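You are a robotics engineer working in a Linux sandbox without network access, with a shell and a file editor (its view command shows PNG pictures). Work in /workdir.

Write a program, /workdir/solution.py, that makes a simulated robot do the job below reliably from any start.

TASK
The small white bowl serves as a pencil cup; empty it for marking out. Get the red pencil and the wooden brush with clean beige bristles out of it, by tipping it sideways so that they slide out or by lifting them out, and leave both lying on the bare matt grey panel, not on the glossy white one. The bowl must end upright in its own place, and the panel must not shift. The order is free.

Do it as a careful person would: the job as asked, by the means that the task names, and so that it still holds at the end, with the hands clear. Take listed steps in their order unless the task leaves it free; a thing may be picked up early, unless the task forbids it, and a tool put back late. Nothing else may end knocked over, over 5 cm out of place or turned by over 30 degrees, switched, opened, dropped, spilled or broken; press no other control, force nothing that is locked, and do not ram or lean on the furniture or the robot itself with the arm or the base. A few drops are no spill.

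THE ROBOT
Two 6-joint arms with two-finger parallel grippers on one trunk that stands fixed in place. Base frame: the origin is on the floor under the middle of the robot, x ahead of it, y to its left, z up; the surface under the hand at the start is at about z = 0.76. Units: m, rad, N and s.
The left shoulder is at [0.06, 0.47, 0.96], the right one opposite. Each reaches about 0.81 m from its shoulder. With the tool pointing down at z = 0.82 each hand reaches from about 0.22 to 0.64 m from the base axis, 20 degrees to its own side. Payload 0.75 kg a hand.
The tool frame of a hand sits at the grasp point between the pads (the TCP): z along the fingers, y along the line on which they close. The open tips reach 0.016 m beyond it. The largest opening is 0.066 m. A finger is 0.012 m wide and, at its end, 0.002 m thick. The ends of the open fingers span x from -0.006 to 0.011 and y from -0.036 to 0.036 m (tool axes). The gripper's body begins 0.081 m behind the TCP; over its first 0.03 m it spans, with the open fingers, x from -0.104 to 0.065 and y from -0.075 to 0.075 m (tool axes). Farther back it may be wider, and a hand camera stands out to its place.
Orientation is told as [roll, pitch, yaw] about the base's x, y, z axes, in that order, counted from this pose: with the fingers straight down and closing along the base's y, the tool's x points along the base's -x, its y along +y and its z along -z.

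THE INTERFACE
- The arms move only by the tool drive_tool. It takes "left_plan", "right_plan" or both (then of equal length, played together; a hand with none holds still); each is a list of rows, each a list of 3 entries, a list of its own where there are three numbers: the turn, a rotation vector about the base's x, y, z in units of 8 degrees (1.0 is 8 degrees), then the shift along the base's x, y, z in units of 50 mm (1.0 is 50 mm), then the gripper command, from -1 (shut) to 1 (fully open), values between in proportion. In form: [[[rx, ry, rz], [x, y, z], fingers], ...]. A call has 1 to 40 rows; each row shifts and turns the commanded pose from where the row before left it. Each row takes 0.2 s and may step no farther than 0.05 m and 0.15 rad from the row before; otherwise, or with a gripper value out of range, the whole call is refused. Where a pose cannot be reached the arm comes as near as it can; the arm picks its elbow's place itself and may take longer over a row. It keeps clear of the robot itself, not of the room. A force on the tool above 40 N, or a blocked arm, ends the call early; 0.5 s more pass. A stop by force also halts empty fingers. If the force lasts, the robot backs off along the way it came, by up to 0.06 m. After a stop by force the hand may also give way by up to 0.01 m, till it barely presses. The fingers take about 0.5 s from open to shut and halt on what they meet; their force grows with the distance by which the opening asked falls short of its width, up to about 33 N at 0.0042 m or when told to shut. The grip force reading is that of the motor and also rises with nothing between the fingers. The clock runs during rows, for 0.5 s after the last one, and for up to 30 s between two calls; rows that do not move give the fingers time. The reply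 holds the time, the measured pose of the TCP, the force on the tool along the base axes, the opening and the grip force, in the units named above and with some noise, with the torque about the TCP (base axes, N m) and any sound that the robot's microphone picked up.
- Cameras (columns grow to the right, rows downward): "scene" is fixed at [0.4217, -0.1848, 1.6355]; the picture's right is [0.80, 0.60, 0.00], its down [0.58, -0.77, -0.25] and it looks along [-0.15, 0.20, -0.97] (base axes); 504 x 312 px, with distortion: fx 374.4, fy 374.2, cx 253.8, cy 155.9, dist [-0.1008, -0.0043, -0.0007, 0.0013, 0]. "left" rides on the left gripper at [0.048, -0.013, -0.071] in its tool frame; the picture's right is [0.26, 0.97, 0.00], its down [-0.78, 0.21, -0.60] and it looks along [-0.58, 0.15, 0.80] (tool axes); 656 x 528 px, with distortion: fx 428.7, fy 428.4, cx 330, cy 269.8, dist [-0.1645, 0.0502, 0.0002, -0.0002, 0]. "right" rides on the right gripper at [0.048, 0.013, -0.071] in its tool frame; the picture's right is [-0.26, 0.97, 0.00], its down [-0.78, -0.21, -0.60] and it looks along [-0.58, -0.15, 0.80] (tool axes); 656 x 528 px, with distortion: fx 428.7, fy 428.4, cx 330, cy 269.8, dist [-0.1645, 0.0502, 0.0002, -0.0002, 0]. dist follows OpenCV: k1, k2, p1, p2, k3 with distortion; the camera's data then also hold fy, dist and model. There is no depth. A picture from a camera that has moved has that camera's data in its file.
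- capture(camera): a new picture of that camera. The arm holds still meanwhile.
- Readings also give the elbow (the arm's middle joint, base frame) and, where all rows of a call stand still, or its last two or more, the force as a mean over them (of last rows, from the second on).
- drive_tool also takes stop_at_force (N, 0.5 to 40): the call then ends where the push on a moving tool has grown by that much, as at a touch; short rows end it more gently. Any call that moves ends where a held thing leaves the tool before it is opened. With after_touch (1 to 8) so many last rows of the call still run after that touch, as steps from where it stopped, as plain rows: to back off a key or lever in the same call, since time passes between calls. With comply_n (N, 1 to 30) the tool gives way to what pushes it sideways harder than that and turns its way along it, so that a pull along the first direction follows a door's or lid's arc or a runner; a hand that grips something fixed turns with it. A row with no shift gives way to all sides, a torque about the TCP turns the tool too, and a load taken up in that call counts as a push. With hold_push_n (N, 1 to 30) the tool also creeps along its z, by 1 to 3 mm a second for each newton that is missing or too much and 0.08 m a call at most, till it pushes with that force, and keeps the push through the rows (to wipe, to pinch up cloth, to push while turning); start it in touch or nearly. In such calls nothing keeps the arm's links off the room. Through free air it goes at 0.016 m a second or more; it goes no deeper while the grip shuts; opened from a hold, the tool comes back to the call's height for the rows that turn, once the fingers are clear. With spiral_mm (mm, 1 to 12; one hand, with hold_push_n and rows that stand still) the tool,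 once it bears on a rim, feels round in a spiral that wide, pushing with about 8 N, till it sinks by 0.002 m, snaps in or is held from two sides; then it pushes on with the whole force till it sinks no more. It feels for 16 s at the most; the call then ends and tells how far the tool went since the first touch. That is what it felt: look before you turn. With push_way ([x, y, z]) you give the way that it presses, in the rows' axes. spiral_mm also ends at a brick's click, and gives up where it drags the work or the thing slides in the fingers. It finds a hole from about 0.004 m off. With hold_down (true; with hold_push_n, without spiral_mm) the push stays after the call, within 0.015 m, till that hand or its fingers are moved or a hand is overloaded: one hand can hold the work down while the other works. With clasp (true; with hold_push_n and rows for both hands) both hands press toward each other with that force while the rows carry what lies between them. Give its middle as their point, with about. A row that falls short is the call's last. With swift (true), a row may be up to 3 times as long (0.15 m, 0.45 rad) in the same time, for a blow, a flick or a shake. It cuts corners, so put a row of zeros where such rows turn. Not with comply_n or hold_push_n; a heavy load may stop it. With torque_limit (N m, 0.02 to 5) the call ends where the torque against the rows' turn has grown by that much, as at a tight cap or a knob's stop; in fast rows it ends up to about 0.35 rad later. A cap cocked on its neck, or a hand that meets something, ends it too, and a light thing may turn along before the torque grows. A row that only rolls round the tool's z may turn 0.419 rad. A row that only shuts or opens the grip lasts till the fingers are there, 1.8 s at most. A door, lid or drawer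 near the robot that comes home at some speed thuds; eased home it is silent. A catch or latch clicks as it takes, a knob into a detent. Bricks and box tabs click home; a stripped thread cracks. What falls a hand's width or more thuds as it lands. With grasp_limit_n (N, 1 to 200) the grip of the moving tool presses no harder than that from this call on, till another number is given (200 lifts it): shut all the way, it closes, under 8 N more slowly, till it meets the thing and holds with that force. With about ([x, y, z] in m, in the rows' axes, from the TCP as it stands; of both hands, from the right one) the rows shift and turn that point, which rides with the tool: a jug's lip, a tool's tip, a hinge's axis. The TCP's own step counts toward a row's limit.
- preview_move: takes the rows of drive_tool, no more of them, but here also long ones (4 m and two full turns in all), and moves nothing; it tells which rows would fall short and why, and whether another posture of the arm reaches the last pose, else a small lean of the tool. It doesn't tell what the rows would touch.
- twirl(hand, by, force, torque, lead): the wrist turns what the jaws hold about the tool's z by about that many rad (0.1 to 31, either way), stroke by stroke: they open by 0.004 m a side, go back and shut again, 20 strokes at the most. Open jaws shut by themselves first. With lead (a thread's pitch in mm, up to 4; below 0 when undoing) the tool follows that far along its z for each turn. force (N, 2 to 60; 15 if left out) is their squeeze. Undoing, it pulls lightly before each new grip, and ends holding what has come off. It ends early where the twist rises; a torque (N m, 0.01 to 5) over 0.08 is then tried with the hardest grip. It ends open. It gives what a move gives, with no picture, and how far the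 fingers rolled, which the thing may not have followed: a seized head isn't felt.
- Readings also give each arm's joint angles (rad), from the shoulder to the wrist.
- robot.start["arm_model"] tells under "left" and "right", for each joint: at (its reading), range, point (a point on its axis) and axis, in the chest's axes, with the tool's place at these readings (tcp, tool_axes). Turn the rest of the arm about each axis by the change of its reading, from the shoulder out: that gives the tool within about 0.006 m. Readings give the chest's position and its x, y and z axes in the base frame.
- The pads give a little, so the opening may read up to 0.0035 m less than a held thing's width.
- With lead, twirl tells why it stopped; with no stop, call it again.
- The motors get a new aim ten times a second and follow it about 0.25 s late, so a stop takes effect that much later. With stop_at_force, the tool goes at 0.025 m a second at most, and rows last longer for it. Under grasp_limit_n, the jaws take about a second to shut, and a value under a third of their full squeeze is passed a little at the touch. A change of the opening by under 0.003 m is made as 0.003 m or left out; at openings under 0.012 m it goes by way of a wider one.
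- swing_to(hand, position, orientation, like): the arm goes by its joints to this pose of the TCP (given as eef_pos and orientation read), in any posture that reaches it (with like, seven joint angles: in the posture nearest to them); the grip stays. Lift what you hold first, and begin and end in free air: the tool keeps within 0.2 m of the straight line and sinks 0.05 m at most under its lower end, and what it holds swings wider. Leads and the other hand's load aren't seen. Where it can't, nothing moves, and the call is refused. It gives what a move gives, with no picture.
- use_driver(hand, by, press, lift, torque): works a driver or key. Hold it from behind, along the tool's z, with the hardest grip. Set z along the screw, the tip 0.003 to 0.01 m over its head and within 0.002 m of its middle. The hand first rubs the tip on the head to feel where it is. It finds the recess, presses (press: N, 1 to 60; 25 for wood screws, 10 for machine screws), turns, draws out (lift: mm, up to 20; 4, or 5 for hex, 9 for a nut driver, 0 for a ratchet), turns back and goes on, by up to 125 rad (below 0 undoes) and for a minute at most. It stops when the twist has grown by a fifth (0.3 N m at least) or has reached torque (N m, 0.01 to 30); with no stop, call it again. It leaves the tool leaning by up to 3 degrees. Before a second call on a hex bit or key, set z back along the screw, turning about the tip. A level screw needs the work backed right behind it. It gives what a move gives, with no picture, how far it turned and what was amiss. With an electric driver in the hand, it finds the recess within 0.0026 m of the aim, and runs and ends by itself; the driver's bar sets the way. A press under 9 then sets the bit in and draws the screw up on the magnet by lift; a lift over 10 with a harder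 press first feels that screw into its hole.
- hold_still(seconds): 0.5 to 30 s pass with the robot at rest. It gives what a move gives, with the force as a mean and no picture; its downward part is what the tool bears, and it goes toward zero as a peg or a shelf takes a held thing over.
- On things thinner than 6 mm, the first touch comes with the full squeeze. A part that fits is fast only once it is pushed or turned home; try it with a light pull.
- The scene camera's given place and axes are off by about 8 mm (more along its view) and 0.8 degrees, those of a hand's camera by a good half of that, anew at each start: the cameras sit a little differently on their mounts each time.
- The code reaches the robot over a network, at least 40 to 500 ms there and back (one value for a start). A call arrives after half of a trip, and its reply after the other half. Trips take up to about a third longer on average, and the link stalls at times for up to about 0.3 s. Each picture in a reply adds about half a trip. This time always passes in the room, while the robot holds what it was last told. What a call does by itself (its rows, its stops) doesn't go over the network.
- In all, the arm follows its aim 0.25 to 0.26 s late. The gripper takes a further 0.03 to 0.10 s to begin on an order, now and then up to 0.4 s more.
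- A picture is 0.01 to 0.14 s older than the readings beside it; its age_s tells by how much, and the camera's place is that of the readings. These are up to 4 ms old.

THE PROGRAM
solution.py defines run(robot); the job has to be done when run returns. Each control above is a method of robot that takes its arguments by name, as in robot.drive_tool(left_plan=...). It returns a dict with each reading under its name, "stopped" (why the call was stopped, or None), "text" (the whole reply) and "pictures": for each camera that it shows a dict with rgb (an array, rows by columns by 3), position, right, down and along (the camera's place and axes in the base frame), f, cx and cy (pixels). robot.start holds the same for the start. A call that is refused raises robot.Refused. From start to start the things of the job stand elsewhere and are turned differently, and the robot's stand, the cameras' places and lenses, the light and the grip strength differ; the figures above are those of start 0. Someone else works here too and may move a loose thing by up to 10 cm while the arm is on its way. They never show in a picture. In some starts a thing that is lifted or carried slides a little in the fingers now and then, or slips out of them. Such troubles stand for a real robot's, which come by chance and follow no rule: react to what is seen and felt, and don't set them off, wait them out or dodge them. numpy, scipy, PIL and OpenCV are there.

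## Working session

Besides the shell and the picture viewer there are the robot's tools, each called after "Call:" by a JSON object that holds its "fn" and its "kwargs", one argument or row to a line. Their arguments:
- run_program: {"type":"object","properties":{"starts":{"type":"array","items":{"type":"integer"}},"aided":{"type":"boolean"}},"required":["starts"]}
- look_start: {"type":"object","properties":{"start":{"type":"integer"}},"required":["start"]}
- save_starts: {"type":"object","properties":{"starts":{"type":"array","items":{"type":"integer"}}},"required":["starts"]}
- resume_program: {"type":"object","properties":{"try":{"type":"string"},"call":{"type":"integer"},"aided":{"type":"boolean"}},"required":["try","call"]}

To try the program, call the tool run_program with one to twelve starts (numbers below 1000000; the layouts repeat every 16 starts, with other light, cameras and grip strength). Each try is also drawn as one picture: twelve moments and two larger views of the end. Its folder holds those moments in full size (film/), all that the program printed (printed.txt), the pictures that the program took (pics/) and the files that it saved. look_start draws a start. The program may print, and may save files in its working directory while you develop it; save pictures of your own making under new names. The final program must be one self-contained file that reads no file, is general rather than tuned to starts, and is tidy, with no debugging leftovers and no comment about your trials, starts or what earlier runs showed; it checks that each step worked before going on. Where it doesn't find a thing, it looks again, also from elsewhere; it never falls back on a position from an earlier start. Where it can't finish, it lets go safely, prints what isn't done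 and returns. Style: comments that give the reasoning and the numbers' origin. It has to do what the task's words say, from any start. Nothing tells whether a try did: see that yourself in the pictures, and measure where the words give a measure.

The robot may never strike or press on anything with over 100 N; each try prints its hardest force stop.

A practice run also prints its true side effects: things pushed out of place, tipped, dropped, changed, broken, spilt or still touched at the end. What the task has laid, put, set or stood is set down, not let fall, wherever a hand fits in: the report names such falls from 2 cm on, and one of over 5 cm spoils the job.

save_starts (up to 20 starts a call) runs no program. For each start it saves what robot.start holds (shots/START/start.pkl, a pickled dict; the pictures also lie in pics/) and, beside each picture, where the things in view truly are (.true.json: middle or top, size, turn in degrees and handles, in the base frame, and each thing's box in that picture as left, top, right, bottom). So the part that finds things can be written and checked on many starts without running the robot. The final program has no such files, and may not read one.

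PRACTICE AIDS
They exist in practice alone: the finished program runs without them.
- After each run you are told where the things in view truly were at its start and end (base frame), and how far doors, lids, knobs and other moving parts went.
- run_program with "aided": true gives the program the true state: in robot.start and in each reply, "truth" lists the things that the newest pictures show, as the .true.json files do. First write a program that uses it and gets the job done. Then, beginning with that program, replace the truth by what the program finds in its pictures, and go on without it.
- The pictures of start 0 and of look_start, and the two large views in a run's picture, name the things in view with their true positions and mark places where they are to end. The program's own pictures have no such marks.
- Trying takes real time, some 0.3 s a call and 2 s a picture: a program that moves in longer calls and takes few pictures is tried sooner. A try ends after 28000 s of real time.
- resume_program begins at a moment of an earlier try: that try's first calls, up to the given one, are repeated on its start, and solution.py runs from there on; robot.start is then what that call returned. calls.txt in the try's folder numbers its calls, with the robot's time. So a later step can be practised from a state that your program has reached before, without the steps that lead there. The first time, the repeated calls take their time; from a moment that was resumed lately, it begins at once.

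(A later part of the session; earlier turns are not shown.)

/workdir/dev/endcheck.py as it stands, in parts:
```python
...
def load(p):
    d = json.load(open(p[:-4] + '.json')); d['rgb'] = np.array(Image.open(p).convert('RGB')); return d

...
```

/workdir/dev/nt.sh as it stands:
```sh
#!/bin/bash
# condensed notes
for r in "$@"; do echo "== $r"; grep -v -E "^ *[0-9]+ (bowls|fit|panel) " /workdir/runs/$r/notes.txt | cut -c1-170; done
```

Call:
{"fn": "run_program", "kwargs": {
  "starts": [69,56,14,15,4,0,12,16,10,999999,9,7],
  "aided": true
}}

```text
start 69: the program ran to its end; ended at 673 s after 248 calls; force stops 0; side effects: spare panel was pushed out of place; weighing bowl was pushed out of place; picture: runs/026_start69/film.png
truly, at the start (base frame, m): pencil middle [0.485, 0.199, 0.81], turned -90.0 degrees; bare panel top [0.419, -0.128, 0.768], turned -111.0 degrees; paint brush middle [0.51, 0.199, 0.809], turned -93.0 degrees; small bowl middle [0.5, 0.16, 0.786], turned -90.0 degrees; bare panel middle [0.419, -0.128, 0.764], turned -109.0 degrees; unpainted slat middle [0.63, 0.4, 0.764], turned -89.0 degrees; unpainted slat middle [0.636, 0.448, 0.764], turned -90.0 degrees; glue brush middle [0.59, -0.363, 0.764], turned 38.0 degrees
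truly, at the end (base frame, m): pencil middle [0.407, -0.103, 0.791], turned -33.0 degrees; bare panel top [0.383, -0.23, 0.768], turned -136.0 degrees; paint brush middle [0.416, -0.147, 0.8], turned -41.0 degrees; veined round pebble middle [0.541, -0.49, 0.767], turned 66.0 degrees; small long pebble middle [0.55, -0.478, 0.766], turned -166.0 degrees; round pebble middle [0.55, -0.506, 0.769], turned -29.0 degrees; speckled round pebble middle [0.55, -0.523, 0.767], turned -142.0 degrees; chipped pebble middle [0.556, -0.49, 0.768], turned 111.0 degrees; small veined round pebble middle [0.549, -0.537, 0.767], turned -80.0 degrees; bare panel middle [0.383, -0.23, 0.764], turned -134.0 degrees; speckled round pebble middle [0.55, -0.555, 0.767], turned 147.0 degrees; small veined angular pebble middle [0.565, -0.48, 0.767], turned 22.0 degrees; round pebble middle [0.545, -0.574, 0.77], turned 125.0 degrees; speckled long pebble middle [0.562, -0.529, 0.766], turned 34.0 degrees; veined angular pebble middle [0.569, -0.514, 0.767], turned 40.0 degrees; speckled round pebble middle [0.565, -0.544, 0.77], turned -163.0 degrees
Setback: the bowl or the grey panel is not in sight
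Setback: the bowl or the grey panel is not in sight
Setback: the bowl or the grey panel is not in sight
Setback: the bowl or the grey panel is not in sight
Setback: the bowl or the grey panel is not in sight
Setback: the bowl or the grey panel is not in sight
Setback: the bowl or the grey panel is not in sight
Setback: the bowl or the grey panel is not in sight
Setback: the bowl or the grey panel is not in sight
Setback: the bowl or the grey panel is not in sight
Setback: the bowl or the grey panel is not in sight
Setback: the bowl or the grey panel is not in sight
Setback: the bowl or the grey panel is not in sight
Not seen lying on the grey panel: pencil, brush

start 56: the program ran to its end; ended at 221 s after 140 calls; force stops 0; side effects: weighing bowl was pushed out of place; spare panel was pushed out of place; picture: runs/026_start56/film.png
truly, at the start (base frame, m): pencil middle [0.435, 0.149, 0.81], turned -90.0 degrees; bare panel top [0.352, -0.099, 0.768], turned 150.0 degrees; paint brush middle [0.46, 0.149, 0.809], turned -93.0 degrees; bare panel middle [0.352, -0.099, 0.764], turned 152.0 degrees; small bowl middle [0.45, 0.11, 0.786], turned -90.0 degrees; unpainted slat middle [0.58, 0.35, 0.764], turned -89.0 degrees; unpainted slat middle [0.586, 0.398, 0.764], turned -90.0 degrees; unpainted slat middle [0.58, 0.446, 0.764], turned -87.0 degrees; painted board middle [0.655, -0.064, 0.764], turned -91.0 degrees; red-streaked slat middle [0.682, -0.072, 0.772], turned -92.0 degrees; pink-and-green slat middle [0.682, -0.038, 0.772], turned -90.0 degrees; blue-dabbed slat middle [0.681, -0.105, 0.772], turned -91.0 degrees; red-tipped slat middle [0.677, -0.132, 0.772], turned -92.0 degrees; unpainted slat middle [0.586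, 0.494, 0.764], turned -90.0 degrees; red-blotched slat middle [0.682, -0.009, 0.772], turned -88.0 degrees; paper sheet middle [0.65, -0.25, 0.76], its own corners [[0.502, -0.145, 0.76], [0.502, -0.355, 0.761], [0.798, -0.355, 0.761], [0.799, -0.145, 0.76]], 100% lying open
truly, at the end (base frame, m): pencil middle [0.262, -0.208, 0.772], turned 67.0 degrees; bare panel top [0.282, -0.229, 0.768], turned 133.0 degrees; paint brush middle [0.298, -0.248, 0.772], turned 67.0 degrees; veined round pebble middle [0.491, -0.54, 0.767], turned 66.0 degrees; small long pebble middle [0.5, -0.528, 0.766], turned -166.0 degrees; round pebble middle [0.5, -0.556, 0.769], turned -29.0 degrees; chipped pebble middle [0.506, -0.54, 0.768], turned 111.0 degrees; small veined angular pebble middle [0.515, -0.53, 0.767], turned 22.0 degrees; speckled round pebble middle [0.5, -0.573, 0.767], turned -142.0 degrees; small veined round pebble middle [0.499, -0.587, 0.767], turned -80.0 degrees; large angular pebble middle [0.529, -0.541, 0.771], turned -136.0 degrees; veined angular pebble middle [0.519, -0.564, 0.767], turned 40.0 degrees; speckled long pebble middle [0.512, -0.579, 0.766], turned 34.0 degrees; speckled round pebble middle [0.5, -0.605, 0.767], turned 147.0 degrees; speckled round pebble middle [0.515, -0.594, 0.77], turned -163.0 degrees; round pebble middle [0.495, -0.624, 0.77], turned 125.0 degrees
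Setback: the right arm stopped: stopped in row 5 (right hand): the held thing left the tool; the commanded pose is now the measured one
The pencil and the brush lie on the grey panel.

start 14: the program ran to its end; ended at 104 s after 69 calls; force stops 0; side effects: none; picture: runs/026_start14/film.png
truly, at the start (base frame, m): pencil middle [0.435, 0.049, 0.81], turned -90.0 degrees; bare panel top [0.412, -0.176, 0.768], turned 10.0 degrees; paint brush middle [0.46, 0.049, 0.809], turned -93.0 degrees; bare panel middle [0.412, -0.176, 0.764], turned 12.0 degrees; small bowl middle [0.45, 0.01, 0.786], turned -90.0 degrees; unpainted slat middle [0.58, 0.25, 0.764], turned -89.0 degrees; unpainted slat middle [0.586, 0.298, 0.764], turned -90.0 degrees; painted board middle [0.655, -0.164, 0.764], turned -91.0 degrees; red-tipped slat middle [0.677, -0.232, 0.772], turned -92.0 degrees; blue-dabbed slat middle [0.681, -0.205, 0.772], turned -91.0 degrees; unpainted slat middle [0.58, 0.346, 0.764], turned -87.0 degrees; paper sheet middle [0.65, -0.35, 0.76], its own corners [[0.502, -0.245, 0.76], [0.502, -0.455, 0.761], [0.798, -0.455, 0.761], [0.799, -0.245, 0.76]], 100% lying open; glued panel middle [0.657, -0.343, 0.764], turned -88.0 degrees; red-streaked slat middle [0.682, -0.172, 0.772], turned -92.0 degrees; pink-and-green slat middle [0.682, -0.138, 0.772], turned -90.0 degrees; red-blotched slat middle [0.682, -0.109, 0.772], turned -88.0 degrees
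truly, at the end (base frame, m): pencil middle [0.39, -0.178, 0.772], turned -97.0 degrees; bare panel top [0.412, -0.176, 0.768], turned 10.0 degrees; paint brush middle [0.439, -0.169, 0.772], turned -93.0 degrees; glue brush middle [0.54, -0.513, 0.764], turned 38.0 degrees; veined round pebble middle [0.491, -0.64, 0.767], turned 66.0 degrees; chipped pebble middle [0.506, -0.64, 0.768], turned 111.0 degrees; small veined angular pebble middle [0.515, -0.63, 0.767], turned 22.0 degrees; round pebble middle [0.5, -0.656, 0.769], turned -29.0 degrees; unpainted slat middle [0.58, 0.442, 0.764], turned -91.0 degrees; large angular pebble middle [0.529, -0.641, 0.771], turned -136.0 degrees; unpainted slat middle [0.586, 0.394, 0.764], turned -90.0 degrees; veined angular pebble middle [0.519, -0.664, 0.767], turned 40.0 degrees; long pebble middle [0.552, -0.63, 0.767], turned 14.0 degrees; unpainted slat middle [0.58, 0.346, 0.764], turned -87.0 degrees; angular pebble middle [0.537, -0.665, 0.769], turned -60.0 degrees; angular pebble middle [0.547, -0.65, 0.768], turned 112.0 degrees
The pencil and the brush lie on the grey panel.

start 15: the program ran to its end; ended at 113 s after 69 calls; force stops 0; side effects: none; picture: runs/026_start15/film.png
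truly, at the start (base frame, m): pencil middle [0.435, 0.149, 0.81], turned -90.0 degrees; bare panel top [0.415, -0.138, 0.768], turned 33.0 degrees; paint brush middle [0.46, 0.149, 0.809], turned -93.0 degrees; small bowl middle [0.45, 0.11, 0.786], turned -90.0 degrees; bare panel middle [0.415, -0.138, 0.764], turned 35.0 degrees; unpainted slat middle [0.58, 0.35, 0.764], turned -89.0 degrees; unpainted slat middle [0.586, 0.398, 0.764], turned -90.0 degrees; unpainted slat middle [0.58, 0.446, 0.764], turned -87.0 degrees; red-blotched slat middle [0.682, -0.009, 0.772], turned -88.0 degrees; pink-and-green slat middle [0.682, -0.038, 0.772], turned -90.0 degrees; painted board middle [0.655, -0.064, 0.764], turned -91.0 degrees; unpainted slat middle [0.586, 0.494, 0.764], turned -90.0 degrees; lid middle [0.78, 0.16, 0.806], turned -90.0 degrees; lid middle [0.78, 0.25, 0.806], turned -90.0 degrees
truly, at the end (base frame, m): pencil middle [0.433, -0.117, 0.772], turned -75.0 degrees; bare panel top [0.415, -0.138, 0.768], turned 33.0 degrees; paint brush middle [0.395, -0.151, 0.772], turned -71.0 degrees; veined round pebble middle [0.491, -0.54, 0.767], turned 66.0 degrees; small long pebble middle [0.5, -0.528, 0.766], turned -166.0 degrees; round pebble middle [0.5, -0.556, 0.769], turned -29.0 degrees; chipped pebble middle [0.506, -0.54, 0.768], turned 111.0 degrees; small veined angular pebble middle [0.515, -0.53, 0.767], turned 22.0 degrees; speckled round pebble middle [0.5, -0.573, 0.767], turned -142.0 degrees; small veined round pebble middle [0.499, -0.587, 0.767], turned -80.0 degrees; large angular pebble middle [0.529, -0.541, 0.771], turned -136.0 degrees; veined angular pebble middle [0.519, -0.564, 0.767], turned 40.0 degrees; speckled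 long pebble middle [0.512, -0.579, 0.766], turned 34.0 degrees; speckled round pebble middle [0.5, -0.605, 0.767], turned 147.0 degrees; speckled round pebble middle [0.515, -0.594, 0.77], turned -163.0 degrees; round pebble middle [0.495, -0.624, 0.77], turned 125.0 degrees
The pencil and the brush lie on the grey panel.

start 4: the program ran to its end; ended at 133 s after 69 calls; force stops 0; side effects: none; picture: runs/026_start4/film.png
truly, at the start (base frame, m): pencil middle [0.485, 0.199, 0.81], turned -90.0 degrees; bare panel top [0.437, -0.152, 0.768], turned -147.0 degrees; paint brush middle [0.51, 0.199, 0.809], turned -93.0 degrees; bare panel middle [0.437, -0.152, 0.764], turned -145.0 degrees; small bowl middle [0.5, 0.16, 0.786], turned -90.0 degrees; unpainted slat middle [0.63, 0.4, 0.764], turned -89.0 degrees; painted board middle [0.705, -0.014, 0.764], turned -91.0 degrees; red-tipped slat middle [0.727, -0.082, 0.772], turned -92.0 degrees; paper sheet middle [0.7, -0.2, 0.76], its own corners [[0.551, -0.095, 0.76], [0.551, -0.305, 0.761], [0.848, -0.305, 0.761], [0.848, -0.095, 0.76]], 100% lying open; unpainted slat middle [0.636, 0.448, 0.764], turned -90.0 degrees; glued panel middle [0.707, -0.193, 0.764], turned -88.0 degrees; blue-dabbed slat middle [0.731, -0.055, 0.772], turned -91.0 degrees; red-streaked slat middle [0.732, -0.022, 0.772], turned -92.0 degrees; glue brush middle [0.59, -0.363, 0.764], turned 38.0 degrees; pink-and-green slat middle [0.732, 0.011, 0.772], turned -90.0 degrees; red-blotched slat middle [0.733, 0.041, 0.772], turned -88.0 degrees
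truly, at the end (base frame, m): pencil middle [0.451, -0.138, 0.772], turned -76.0 degrees; bare panel top [0.437, -0.153, 0.768], turned -147.0 degrees; paint brush middle [0.414, -0.169, 0.772], turned -71.0 degrees; round pebble middle [0.55, -0.506, 0.769], turned -29.0 degrees; small long pebble middle [0.55, -0.478, 0.766], turned -166.0 degrees; speckled round pebble middle [0.549, -0.523, 0.767], turned -142.0 degrees; chipped pebble middle [0.556, -0.49, 0.768], turned 111.0 degrees; small veined round pebble middle [0.549, -0.537, 0.767], turned -80.0 degrees; speckled round pebble middle [0.55, -0.555, 0.767], turned 147.0 degrees; round pebble middle [0.545, -0.574, 0.77], turned 125.0 degrees; small veined angular pebble middle [0.565, -0.48, 0.767], turned 22.0 degrees; speckled long pebble middle [0.562, -0.53, 0.766], turned 34.0 degrees; veined angular pebble middle [0.568, -0.514, 0.767], turned 40.0 degrees; speckled round pebble middle [0.565, -0.544, 0.77], turned -163.0 degrees; speckled round pebble middle [0.547, -0.596, 0.768], turned -159.0 degrees; large angular pebble middle [0.579, -0.491, 0.771], turned -136.0 degrees
The pencil and the brush lie on the grey panel.

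start 0: the program ran to its end; ended at 193 s after 103 calls; force stops 0; side effects: none; picture: runs/026_start0/film.png
truly, at the start (base frame, m): pencil middle [0.435, 0.149, 0.81], turned -90.0 degrees; bare panel top [0.348, -0.121, 0.768], turned -72.0 degrees; paint brush middle [0.46, 0.149, 0.809], turned -93.0 degrees; bare panel middle [0.348, -0.121, 0.764], turned -70.0 degrees; small bowl middle [0.45, 0.11, 0.786], turned -90.0 degrees; painted board middle [0.655, -0.064, 0.764], turned -91.0 degrees; unpainted slat middle [0.58, 0.35, 0.764], turned -89.0 degrees; pink-and-green slat middle [0.682, -0.038, 0.772], turned -90.0 degrees; red-streaked slat middle [0.682, -0.072, 0.772], turned -92.0 degrees; blue-dabbed slat middle [0.681, -0.105, 0.772], turned -91.0 degrees; red-blotched slat middle [0.682, -0.009, 0.772], turned -88.0 degrees; red-tipped slat middle [0.677, -0.132, 0.772], turned -92.0 degrees
truly, at the end (base frame, m): pencil middle [0.356, -0.143, 0.772], turned 174.0 degrees; bare panel top [0.348, -0.121, 0.768], turned -72.0 degrees; paint brush middle [0.335, -0.097, 0.772], turned -7.0 degrees; veined round pebble middle [0.491, -0.54, 0.767], turned 66.0 degrees; small long pebble middle [0.5, -0.528, 0.766], turned -166.0 degrees; round pebble middle [0.5, -0.556, 0.769], turned -29.0 degrees; chipped pebble middle [0.506, -0.54, 0.768], turned 111.0 degrees; small veined angular pebble middle [0.515, -0.53, 0.767], turned 22.0 degrees; speckled round pebble middle [0.5, -0.573, 0.767], turned -142.0 degrees; small veined round pebble middle [0.499, -0.587, 0.767], turned -80.0 degrees; large angular pebble middle [0.529, -0.541, 0.771], turned -136.0 degrees; veined angular pebble middle [0.519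, -0.564, 0.767], turned 40.0 degrees; speckled long pebble middle [0.512, -0.579, 0.766], turned 34.0 degrees; speckled round pebble middle [0.5, -0.605, 0.767], turned 147.0 degrees; speckled round pebble middle [0.515, -0.594, 0.77], turned -163.0 degrees; round pebble middle [0.495, -0.624, 0.77], turned 125.0 degrees
The pencil and the brush lie on the grey panel.

start 12: the program ran to its end; ended at 201 s after 149 calls; force stops 0; side effects: none; picture: runs/026_start12/film.png
truly, at the start (base frame, m): pencil middle [0.435, 0.099, 0.81], turned -90.0 degrees; bare panel top [0.389, -0.119, 0.768], turned -6.0 degrees; paint brush middle [0.46, 0.099, 0.809], turned -93.0 degrees; bare panel middle [0.389, -0.119, 0.764], turned -4.0 degrees; small bowl middle [0.45, 0.06, 0.786], turned -90.0 degrees; unpainted slat middle [0.58, 0.3, 0.764], turned -89.0 degrees; unpainted slat middle [0.586, 0.348, 0.764], turned -90.0 degrees; unpainted slat middle [0.58, 0.396, 0.764], turned -87.0 degrees; unpainted slat middle [0.586, 0.444, 0.764], turned -90.0 degrees; unpainted slat middle [0.58, 0.492, 0.764], turned -91.0 degrees; painted board middle [0.655, -0.114, 0.764], turned -91.0 degrees; pink-and-green slat middle [0.682, -0.088, 0.772], turned -90.0 degrees; red-streaked slat middle [0.682, -0.122, 0.772], turned -92.0 degrees; red-blotched slat middle [0.682, -0.059, 0.772], turned -88.0 degrees; blue-dabbed slat middle [0.681, -0.155, 0.772], turned -91.0 degrees; red-tipped slat middle [0.677, -0.182, 0.772], turned -92.0 degrees
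truly, at the end (base frame, m): pencil middle [0.416, -0.113, 0.772], turned -114.0 degrees; bare panel top [0.393, -0.12, 0.768], turned -6.0 degrees; paint brush middle [0.343, -0.113, 0.772], turned -99.0 degrees; veined round pebble middle [0.491, -0.59, 0.767], turned 66.0 degrees; chipped pebble middle [0.506, -0.59, 0.768], turned 111.0 degrees; round pebble middle [0.5, -0.606, 0.769], turned -29.0 degrees; small veined angular pebble middle [0.515, -0.58, 0.767], turned 22.0 degrees; glue brush middle [0.54, -0.463, 0.764], turned 38.0 degrees; speckled round pebble middle [0.5, -0.623, 0.767], turned -142.0 degrees; large angular pebble middle [0.529, -0.591, 0.771], turned -136.0 degrees; veined angular pebble middle [0.519, -0.614, 0.767], turned 40.0 degrees; small veined round pebble middle [0.499, -0.637, 0.767], turned -80.0 degrees; speckled long pebble middle [0.512, -0.629, 0.766], turned 34.0 degrees; speckled round pebble middle [0.5, -0.655, 0.767], turned 147.0 degrees; long pebble middle [0.552, -0.58, 0.767], turned 14.0 degrees; speckled round pebble middle [0.515, -0.644, 0.77], turned -163.0 degrees
Setback: the pencil has moved
The pencil and the brush lie on the grey panel.

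start 16: the program ran to its end; ended at 117 s after 70 calls; force stops 0; side effects: none; picture: runs/026_start16/film.png
truly, at the start (base frame, m): pencil middle [0.435, 0.149, 0.81], turned -90.0 degrees; bare panel top [0.348, -0.121, 0.768], turned -72.0 degrees; paint brush middle [0.46, 0.149, 0.809], turned -93.0 degrees; bare panel middle [0.348, -0.121, 0.764], turned -70.0 degrees; small bowl middle [0.45, 0.11, 0.786], turned -90.0 degrees; painted board middle [0.655, -0.064, 0.764], turned -91.0 degrees; red-streaked slat middle [0.682, -0.072, 0.772], turned -92.0 degrees; pink-and-green slat middle [0.682, -0.039, 0.772], turned -90.0 degrees; blue-dabbed slat middle [0.681, -0.105, 0.772], turned -91.0 degrees; red-tipped slat middle [0.677, -0.132, 0.772], turned -92.0 degrees; red-blotched slat middle [0.682, -0.009, 0.772], turned -88.0 degrees; unpainted slat middle [0.58, 0.35, 0.764], turned -89.0 degrees; paper sheet middle [0.65, -0.25, 0.76], its own corners [[0.501, -0.145, 0.76], [0.501, -0.355, 0.761], [0.798, -0.355, 0.761], [0.798, -0.145, 0.76]], 100% lying open; glued panel middle [0.657, -0.243, 0.764], turned -88.0 degrees; unpainted slat middle [0.586, 0.398, 0.764], turned -90.0 degrees
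truly, at the end (base frame, m): pencil middle [0.344, -0.136, 0.772], turned -12.0 degrees; bare panel top [0.348, -0.121, 0.768], turned -72.0 degrees; paint brush middle [0.336, -0.097, 0.772], turned -5.0 degrees; veined round pebble middle [0.491, -0.54, 0.767], turned 66.0 degrees; small long pebble middle [0.5, -0.528, 0.766], turned -166.0 degrees; round pebble middle [0.5, -0.556, 0.769], turned -29.0 degrees; chipped pebble middle [0.506, -0.54, 0.768], turned 111.0 degrees; small veined angular pebble middle [0.515, -0.53, 0.767], turned 22.0 degrees; speckled round pebble middle [0.499, -0.573, 0.767], turned -142.0 degrees; small veined round pebble middle [0.499, -0.587, 0.767], turned -80.0 degrees; large angular pebble middle [0.529, -0.541, 0.771], turned -136.0 degrees; veined angular pebble middle [0.518, -0.564, 0.767], turned 40.0 degrees; speckled long pebble middle [0.512, -0.579, 0.766], turned 34.0 degrees; speckled round pebble middle [0.5, -0.605, 0.767], turned 147.0 degrees; speckled round pebble middle [0.515, -0.594, 0.77], turned -163.0 degrees; round pebble middle [0.495, -0.624, 0.77], turned 125.0 degrees
The pencil and the brush lie on the grey panel.

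start 10: the program ran to its end; ended at 101 s after 70 calls; force stops 0; side effects: none; picture: runs/026_start10/film.png
truly, at the start (base frame, m): pencil middle [0.435, 0.099, 0.81], turned -90.0 degrees; bare panel top [0.429, -0.172, 0.768], turned -158.0 degrees; paint brush middle [0.46, 0.099, 0.809], turned -93.0 degrees; small bowl middle [0.45, 0.06, 0.786], turned -90.0 degrees; bare panel middle [0.429, -0.172, 0.764], turned -156.0 degrees; unpainted slat middle [0.58, 0.3, 0.764], turned -89.0 degrees; unpainted slat middle [0.586, 0.348, 0.764], turned -90.0 degrees; unpainted slat middle [0.58, 0.396, 0.764], turned -87.0 degrees; unpainted slat middle [0.586, 0.444, 0.764], turned -90.0 degrees; painted board middle [0.655, -0.114, 0.764], turned -91.0 degrees; red-tipped slat middle [0.677, -0.182, 0.772], turned -92.0 degrees; red-streaked slat middle [0.682, -0.122, 0.772], turned -92.0 degrees; blue-dabbed slat middle [0.681, -0.155, 0.772], turned -91.0 degrees; pink-and-green slat middle [0.682, -0.089, 0.772], turned -90.0 degrees; unpainted slat middle [0.58, 0.492, 0.764], turned -91.0 degrees; red-blotched slat middle [0.682, -0.059, 0.772], turned -88.0 degrees
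truly, at the end (base frame, m): pencil middle [0.454, -0.168, 0.772], turned -86.0 degrees; bare panel top [0.429, -0.172, 0.768], turned -158.0 degrees; paint brush middle [0.403, -0.185, 0.772], turned -81.0 degrees; veined round pebble middle [0.491, -0.59, 0.767], turned 66.0 degrees; chipped pebble middle [0.506, -0.59, 0.768], turned 111.0 degrees; round pebble middle [0.5, -0.606, 0.769], turned -29.0 degrees; small veined angular pebble middle [0.515, -0.58, 0.767], turned 22.0 degrees; glue brush middle [0.54, -0.463, 0.764], turned 38.0 degrees; speckled round pebble middle [0.499, -0.623, 0.767], turned -142.0 degrees; large angular pebble middle [0.529, -0.591, 0.771], turned -136.0 degrees; veined angular pebble middle [0.518, -0.614, 0.767], turned 40.0 degrees; small veined round pebble middle [0.499, -0.637, 0.767], turned -80.0 degrees; speckled long pebble middle [0.512, -0.629, 0.766], turned 34.0 degrees; long pebble middle [0.552, -0.58, 0.767], turned 14.0 degrees; unpainted slat middle [0.58, 0.492, 0.764], turned -91.0 degrees; speckled round pebble middle [0.515, -0.644, 0.77], turned -163.0 degrees
The pencil and the brush lie on the grey panel.

start 999999: the program ran to its end; ended at 160 s after 103 calls; force stops 1, the hardest at 40 N; side effects: none; picture: runs/026_start999999/film.png
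truly, at the start (base frame, m): pencil middle [0.435, 0.149, 0.81], turned -90.0 degrees; bare panel top [0.415, -0.138, 0.768], turned 33.0 degrees; paint brush middle [0.46, 0.149, 0.809], turned -93.0 degrees; bare panel middle [0.415, -0.138, 0.764], turned 35.0 degrees; small bowl middle [0.45, 0.11, 0.786], turned -90.0 degrees; unpainted slat middle [0.58, 0.35, 0.764], turned -89.0 degrees; unpainted slat middle [0.586, 0.398, 0.764], turned -90.0 degrees; painted board middle [0.655, -0.064, 0.764], turned -91.0 degrees; red-tipped slat middle [0.677, -0.132, 0.772], turned -92.0 degrees; unpainted slat middle [0.58, 0.446, 0.764], turned -87.0 degrees; paper sheet middle [0.65, -0.25, 0.76], its own corners [[0.501, -0.145, 0.76], [0.501, -0.355, 0.761], [0.798, -0.355, 0.761], [0.798, -0.145, 0.76]], 100% lying open; glued panel middle [0.657, -0.243, 0.764], turned -88.0 degrees; blue-dabbed slat middle [0.681, -0.105, 0.772], turned -91.0 degrees; red-streaked slat middle [0.682, -0.072, 0.772], turned -92.0 degrees; pink-and-green slat middle [0.682, -0.039, 0.772], turned -90.0 degrees; glue brush middle [0.54, -0.413, 0.764], turned 38.0 degrees
truly, at the end (base frame, m): pencil middle [0.425, -0.135, 0.772], turned -91.0 degrees; bare panel top [0.417, -0.141, 0.768], turned 33.0 degrees; paint brush middle [0.375, -0.137, 0.772], turned -85.0 degrees; veined round pebble middle [0.491, -0.54, 0.767], turned 66.0 degrees; small long pebble middle [0.5, -0.528, 0.766], turned -166.0 degrees; round pebble middle [0.5, -0.556, 0.769], turned -29.0 degrees; chipped pebble middle [0.506, -0.54, 0.768], turned 111.0 degrees; small veined angular pebble middle [0.515, -0.53, 0.767], turned 22.0 degrees; speckled round pebble middle [0.499, -0.573,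 0.767], turned -142.0 degrees; small veined round pebble middle [0.499, -0.587, 0.767], turned -80.0 degrees; large angular pebble middle [0.529, -0.541, 0.771], turned -136.0 degrees; veined angular pebble middle [0.518, -0.564, 0.767], turned 40.0 degrees; speckled long pebble middle [0.512, -0.579, 0.766], turned 34.0 degrees; speckled round pebble middle [0.5, -0.605, 0.767], turned 147.0 degrees; speckled round pebble middle [0.515, -0.594, 0.77], turned -163.0 degrees; round pebble middle [0.495, -0.624, 0.77], turned 125.0 degrees
Setback: the left arm stopped: stopped in row 1 (left hand): the force on the tool passed its limit at 40 N (the readings are from after the stop); the commanded pose is now the measured one
The pencil and the brush lie on the grey panel.

start 9: the program ran to its end; ended at 103 s after 69 calls; force stops 0; side effects: none; picture: runs/026_start9/film.png
truly, at the start (base frame, m): pencil middle [0.435, 0.149, 0.81], turned -90.0 degrees; bare panel top [0.353, -0.082, 0.768], turned -1.0 degrees; paint brush middle [0.46, 0.149, 0.809], turned -93.0 degrees; bare panel middle [0.353, -0.082, 0.764], turned 1.0 degrees; small bowl middle [0.45, 0.11, 0.786], turned -90.0 degrees; unpainted slat middle [0.58, 0.35, 0.764], turned -89.0 degrees; unpainted slat middle [0.586, 0.398, 0.764], turned -90.0 degrees; unpainted slat middle [0.58, 0.446, 0.764], turned -87.0 degrees; unpainted slat middle [0.586, 0.494, 0.764], turned -90.0 degrees; unpainted slat middle [0.58, 0.542, 0.764], turned -91.0 degrees; lid middle [0.78, 0.25, 0.806], turned -90.0 degrees
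truly, at the end (base frame, m): pencil middle [0.309, -0.083, 0.772], turned -72.0 degrees; bare panel top [0.353, -0.082, 0.768], turned -1.0 degrees; paint brush middle [0.376, -0.086, 0.772], turned -66.0 degrees; veined round pebble middle [0.491, -0.54, 0.767], turned 66.0 degrees; small long pebble middle [0.5, -0.528, 0.766], turned -166.0 degrees; round pebble middle [0.5, -0.556, 0.769], turned -29.0 degrees; chipped pebble middle [0.506, -0.54, 0.768], turned 111.0 degrees; small veined angular pebble middle [0.515, -0.53, 0.767], turned 22.0 degrees; speckled round pebble middle [0.499, -0.573, 0.767], turned -142.0 degrees; small veined round pebble middle [0.499, -0.587, 0.767], turned -80.0 degrees; large angular pebble middle [0.529, -0.541, 0.771], turned -136.0 degrees; veined angular pebble middle [0.518, -0.564, 0.767], turned 40.0 degrees; speckled long pebble middle [0.512, -0.579, 0.766], turned 34.0 degrees; speckled round pebble middle [0.5, -0.605, 0.767], turned 147.0 degrees; speckled round pebble middle [0.515, -0.594, 0.77], turned -163.0 degrees; round pebble middle [0.495, -0.624, 0.77], turned 125.0 degrees
The pencil and the brush lie on the grey panel.

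start 7: the program ran to its end; ended at 642 s after 330 calls; force stops 0; side effects: spare panel was pushed out of place; weighing bowl was pushed out of place; picture: runs/026_start7/film.png
truly, at the start (base frame, m): pencil middle [0.435, 0.099, 0.81], turned -90.0 degrees; bare panel top [0.321, -0.14, 0.768], turned 166.0 degrees; paint brush middle [0.46, 0.099, 0.809], turned -93.0 degrees; small bowl middle [0.45, 0.06, 0.786], turned -90.0 degrees; bare panel middle [0.321, -0.14, 0.764], turned 168.0 degrees; unpainted slat middle [0.58, 0.3, 0.764], turned -89.0 degrees; unpainted slat middle [0.586, 0.348, 0.764], turned -90.0 degrees; unpainted slat middle [0.58, 0.396, 0.764], turned -87.0 degrees; painted board middle [0.655, -0.114, 0.764], turned -91.0 degrees; red-tipped slat middle [0.677, -0.182, 0.772], turned -92.0 degrees; blue-dabbed slat middle [0.681, -0.155, 0.772], turned -91.0 degrees; paper sheet middle [0.65, -0.3, 0.76], its own corners [[0.501, -0.195, 0.76], [0.501, -0.405, 0.761], [0.798, -0.405, 0.761], [0.798, -0.195, 0.76]], 100% lying open; glued panel middle [0.657, -0.293, 0.764], turned -88.0 degrees; red-streaked slat middle [0.682, -0.122, 0.772], turned -92.0 degrees; unpainted slat middle [0.586, 0.444, 0.764], turned -90.0 degrees; red-blotched slat middle [0.682, -0.059, 0.772], turned -88.0 degrees
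truly, at the end (base frame, m): pencil middle [0.356, -0.201, 0.772], turned -81.0 degrees; bare panel top [0.336, -0.195, 0.768], turned 162.0 degrees; paint brush middle [0.308, -0.176, 0.772], turned -91.0 degrees; small bowl middle [0.45, -0.317, 0.786], turned -64.0 degrees; veined round pebble middle [0.491, -0.59, 0.767], turned 66.0 degrees; chipped pebble middle [0.506, -0.59, 0.768], turned 111.0 degrees; round pebble middle [0.5, -0.606, 0.769], turned -29.0 degrees; small veined angular pebble middle [0.515, -0.58, 0.767], turned 22.0 degrees; glue brush middle [0.54, -0.463, 0.764], turned 38.0 degrees; speckled round pebble middle [0.499, -0.623, 0.767], turned -142.0 degrees; large angular pebble middle [0.529, -0.591, 0.771], turned -136.0 degrees; small veined round pebble middle [0.499, -0.637, 0.767], turned -80.0 degrees; veined angular pebble middle [0.518, -0.614, 0.767], turned 40.0 degrees; speckled long pebble middle [0.512, -0.629, 0.766], turned 34.0 degrees; unpainted slat middle [0.58, 0.492, 0.764], turned -91.0 degrees; speckled round pebble middle [0.515, -0.644, 0.77], turned -163.0 degrees
Setback: the fingers missed the brush
The pencil and the brush lie on the grey panel.
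```

```bash
cd /workdir; python3 dev/slides.py 026 | cut -c1-190; python3 dev/ev.py 026 | cut -c1-200 | grep -v "not in sight"
```

```text
026_start0 paint -39,25,-23 foot18 | 0,-1,-0 f61  7,0,-5 f76  8,3,-10 f13  9,3,-9 f7  6,-1,-3 f7  5,-4,-0 f7
026_start10 penci -19,9,-7 foot18 | 3,10,-13 f72  2,13,17 f72  3,13,17 f15  3,11,14 f6  2,8,9 f6  2,7,5 f6
026_start16 penci -35,35,-38 foot18 | 9,9,-16 f32  9,-1,-13 f65  10,-1,-13 f15  8,-2,-11 f4  6,-5,-5 f5  6,-5,-5 f5  5,-5,-5 f5
026_start56 paint -36,18,-19 foot17 | 12,24,-30 f7  12,21,-31 f34  0,6,-5 f41  -2,-6,-10 f24  -2,-12,-18 f8  -2,-12,-18 f7  -2,-12,-18 f7
026_start69 paint -51,27,-23 foot17 | 0,-1,0 f70  25,32,-35 f21  8,15,-13 f26  2,4,-8 f22  1,0,-13 f14  1,-0,-13 f14  0,-1,-13 f13
026_start7 penci -38,13,-15 foot19 | 9,23,-35 f11  11,24,-40 f22  -2,6,-8 f37  -4,-5,-8 f24  -4,-10,-14 f11  -4,-11,-18 f7
026_start7 penci -15,15,16 foot6 | -18,121,-1 f6
026_start7 penci 23,10,6 foot8 | 0,0,-1 f69  1,-0,-6 f106  1,-1,-6 f53  0,-7,6 f19  -1,-9,12 f7  -2,-9,9 f7  -1,-9,9 f7
026_start7 penci 30,10,3 foot26 | 1,-1,-1 f71  -1,-2,3 f105  -1,-3,3 f56  -1,-6,11 f26  -2,-12,20 f7  -3,-12,20 f7  -3,-12,20 f7
026_start7 penci 28,17,10 foot19 | -0,-0,0 f59  -2,-2,0 f98  -2,-11,14 f34  -2,-12,16 f7  -2,-12,15 f6  -2,-12,13 f6  -3,-12,13 f6
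026_start7 penci 18,2,41 foot-2 | 0,0,0 f68  2,2,-46 f105  1,-4,-35 f40  -5,-13,-15 f6  -1,-8,-30 f6  -0,-7,-32 f6
026_start7 penci -1,13,1 foot7 | 0,2,3 f58  1,1,3 f102  -0,2,10 f28  -0,2,11 f6  -0,1,3 f6  -0,0,0 f7
026_start999999 penci -29,23,-28 foot19 | 8,12,-21 f33  7,14,-20 f53  7,13,-20 f5  4,9,-12 f4  3,7,-9 f5  0,5,-3 f6
026_start0 n=103 pen m16 z772 bru m13 z772 gap42 dpanel 0/0 dbowl 0 | grasp -1/-1/1 1/1/1 -0/0/-0 | w 14.6 3.7 5.4 | rel 1/2/-0 -1/1/-1 1/-2/2 | misfit 2.8
026_start4 n=69 pen m9 z772 bru m15 z772 gap38 dpanel 1/0 dbowl 0 | grasp 0/-1/1 0/-2/1 | w 14.5 6.0 | rel 0/-1/-0 -0/-0/0 | misfit 3.4
026_start7 n=330 pen m15 z772 bru m7 z772 gap33 dpanel 57/-4 dbowl 377 | grasp 1/0/3 0/-0/1 0/-0/-0 0/1/-0 1/0/0 0/0/-1 -0/0/-1 0/-2/-4 1/0/-1 | w 14.4 5.6 0.0 6.0 6.2 6.2 5.2 5.6 13.0 | rel -0/-1/1 1
       100 SETBACK Setback('the fingers missed the brush')
026_start9 n=69 pen m3 z772 bru m17 z772 gap54 dpanel 0/0 dbowl 0 | grasp 1/0/-0 -1/2/-1 | w 14.7 6.3 | rel -2/-1/-0 -0/-0/-0 | misfit 3.0
026_start10 n=70 pen m8 z772 bru m13 z772 gap46 dpanel 0/0 dbowl 0 | grasp -1/1/-1 -1/-0/-1 | w 6.1 15.8 | rel 1/-1/-0 2/1/2 | misfit 2.4
026_start12 n=149 pen m4 z772 bru m11 z772 gap50 dpanel 4/0 dbowl 0 | grasp 1/-0/0 -0/1/-1 -2/1/-0 0/1/-0 | w 6.0 6.0 5.5 14.6 | rel -0/1/1 -2/-2/-3 1/0/2 -0/0/-2 | misfit 23.7
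       50 SETBACK Setback('the pencil has moved')
026_start14 n=69 pen m11 z772 bru m13 z772 gap42 dpanel 0/0 dbowl 0 | grasp -2/-1/-0 -1/-0/0 | w 15.1 5.0 | rel -0/-1/-1 1/0/0 | misfit 2.3
026_start15 n=69 pen m6 z772 bru m15 z772 gap41 dpanel 0/0 dbowl 0 | grasp 0/-1/1 -0/-1/0 | w 14.6 6.0 | rel 0/-0/-0 -1/0/-2 | misfit 2.5
026_start16 n=70 pen m13 z772 bru m16 z772 gap28 dpanel 0/0 dbowl 0 | grasp -2/-2/1 -1/-0/0 | w 14.4 6.0 | rel 0/-0/0 -0/-3/2 | misfit 2.8
026_start56 n=140 pen m11 z772 bru m16 z772 gap49 dpanel 148/-17 dbowl 274 | grasp 0/-0/2 -1/1/-0 -0/0/-3 -0/1/-2 | w 14.5 14.5 6.0 12.9 | rel 1/-2/2 -0/0/0 1/1/1 | misfit 4.3
       74 SETBACK Setback('the right arm stopped: stopped in row 5 (right hand): the held thing left the tool; the commanded pose is now the measur
026_start69 n=248 pen m-63 z791 bru m-23 z800 gap22 dpanel 108/-25 dbowl 345 | grasp -1/0/0 | w 14.5 | rel -0/-2/5 | misfit 2.9
026_start999999 n=103 pen m16 z772 bru m-4 z772 gap41 dpanel 4/0 dbowl 0 | grasp 1/-2/1 0/-1/1 1/0/1 | w 14.4 5.6 5.6 | rel -0/0/-0 -1/1/-3 1/2/1 | misfit 2.5
       65 SETBACK Setback('the left arm stopped: stopped in row 1 (left hand): the force on the tool passed its limit at 40 N (the readings are fro
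```

View /workdir/runs/026_start7/film.png

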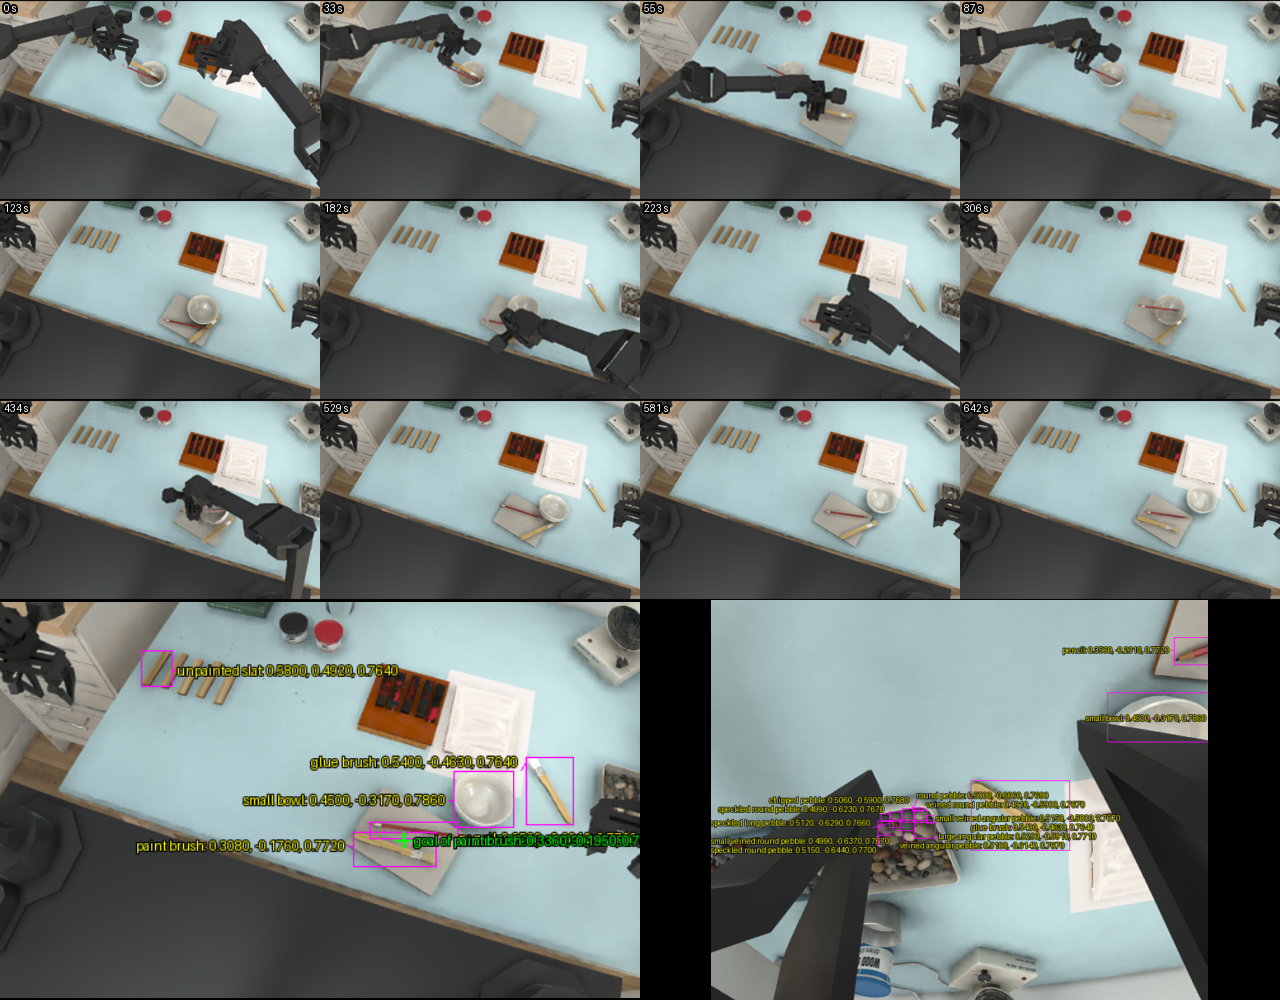

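```bash
cd /workdir; cat > dev/heldview.py <<'EOF'
import sys,pickle
import numpy as np
from PIL import Image, ImageDraw
items=[a.split(':') for a in sys.argv[2:]]
W,H=328,264
m=Image.new('RGB',(W*6,H*((len(items)+1)//2)))
for i,(r,k) in enumerate(items):
    h=pickle.load(open(f'runs/{r}/held.pkl','rb')); st=[j for j,x in enumerate(h) if x['tag']==0][int(k)]
    for c in range(3):
        if st+c<len(h) and h[st+c]['tag']==c:
            im=Image.fromarray(h[st+c]['pic']['rgb']).resize((W,H)); ImageDraw.Draw(im).text((3,3),f"{r} {k} {c} {h[st+c]['side']} way {np.sign(h[st+c]['hold'][2][0]):.0f}",fill=(255,0,0))
            m.paste(im,(W*(3*(i%2)+c),H*(i//2)))
m.save(sys.argv[1])
EOF
python3 dev/heldview.py view/held.png 026_start7:1 026_start56:0 026_start69:0 026_start999999:1 026_start16:1 026_start10:0 026_start14:0 026_start14:1 026_start9:1 026_start0:2; dev/nt.sh 026_start999999 | sed -n 14,40p
```

```text
 27    TRUE paint brush [463. 156. 857.] -93.0 23 [0.821, 0.893]
 29    TRUE paint brush [ 394. -148.  856.] -75.0 5 [0.845, 0.867]
 33 at release [-0.3  0.2 -0.1] [bru [ 398.3 -153.3  783.9] yaw 107.3 rise 0.2]
 38    TRUE paint brush [ 394. -150.  772.] -76.0 0 [0.767, 0.777]
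 38 survey [panel [ 418. -140.] yaw 36.0] [450. 108. 811.] [pen [434.1 147.9 811. ] yaw 91.7 rise 20.4] [bru [ 398.8 -152.8  768. ] yaw 105.3 rise 0.0]
 38 plan [left c=1.9 final=True s=43 way=1 lean=-25 -> [pen [ 437.4 -125.9  771.8] yaw 106.0 rise 0.0]]
 46 plan [left c=1.9 final=True s=43 way=1 lean=-25 -> [pen [ 440.4 -122.   771.8] yaw 107.5 rise 0.0]]
 48 close fit [pen [439.5 144.2 805.8] yaw 94.2 rise 18.2] 2.2 <142 w6.6 11> [  0. -25. -75.]
 50 close fit [pen [438.7 143.3 806.3] yaw 94.4 rise 18.4] 2.5 <145 w6.5 11> [  0.   0. -35.]
 54 at grasp [ 0.1 -1.   0.8] [0.12 0.07 0.09]
 55 grip 0.0056
 56    TRUE pencil [434. 149. 810.] -90.0 23 [0.779, 0.842]
 58    TRUE pencil [436. 162. 851.] -90.0 42 [0.793, 0.908]
 60    TRUE pencil [ 435. -115.  848.] -75.0 27 [0.813, 0.883]
 64 at release [-0.6  1.3 -3. ] [pen [ 439.7 -120.7  780.4] yaw 107.4 rise 0.0]
 65 STOPPED stopped in row 1 (left hand): the force on the tool passed its limit at 40 N (the readings are from after the stop); the commanded pose is now the measured on
 65 SETBACK Setback('the left arm stopped: stopped in row 1 (left hand): the force on the tool passed its limit at 40 N (the readings are from after the stop); the comman
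 69    TRUE pencil [ 431. -115.  772.] -82.0 54 [0.767, 0.777]
 69    TRUE paint brush [ 373. -139.  772.] -86.0 0 [0.767, 0.777]
 69 survey [panel [ 418. -140.] yaw 36.0] [450. 110. 811.] [pen [ 435.5 -115.2  768. ] yaw 98.7 rise 0.0] [bru [ 377.6 -142.   768. ] yaw 94.0 rise 0.0]
 69 plan [right c=0.2 final=True s=-0 way=-1 lean=0 -> [bru [ 388.9 -161.2  772. ] yaw 111.0 rise 0.0]]
 71    TRUE bare panel [ 416. -141.  764.] 35.0 0 [0.76, 0.768]
 79 plan [right c=0.1 final=True s=-0 way=-1 lean=0 -> [pen [ 426.3 -133.9  771.8] yaw 90.4 rise 0.0]]
 81 close fit [pen [ 435.  -109.9  772.7] yaw 99.3 rise 0.3] 1.3 <112 w6.4 01> [  0.  25. -75.]
 83 close fit [pen [ 434.9 -111.1  772.4] yaw 99.3 rise 0.3] 1.5 <108 w6.1 01> [  0.   0. -35.]
 87 at grasp [1.2 0.2 0.8] [-0.01  0.24  0.12]
 88 grip 0.0056
```

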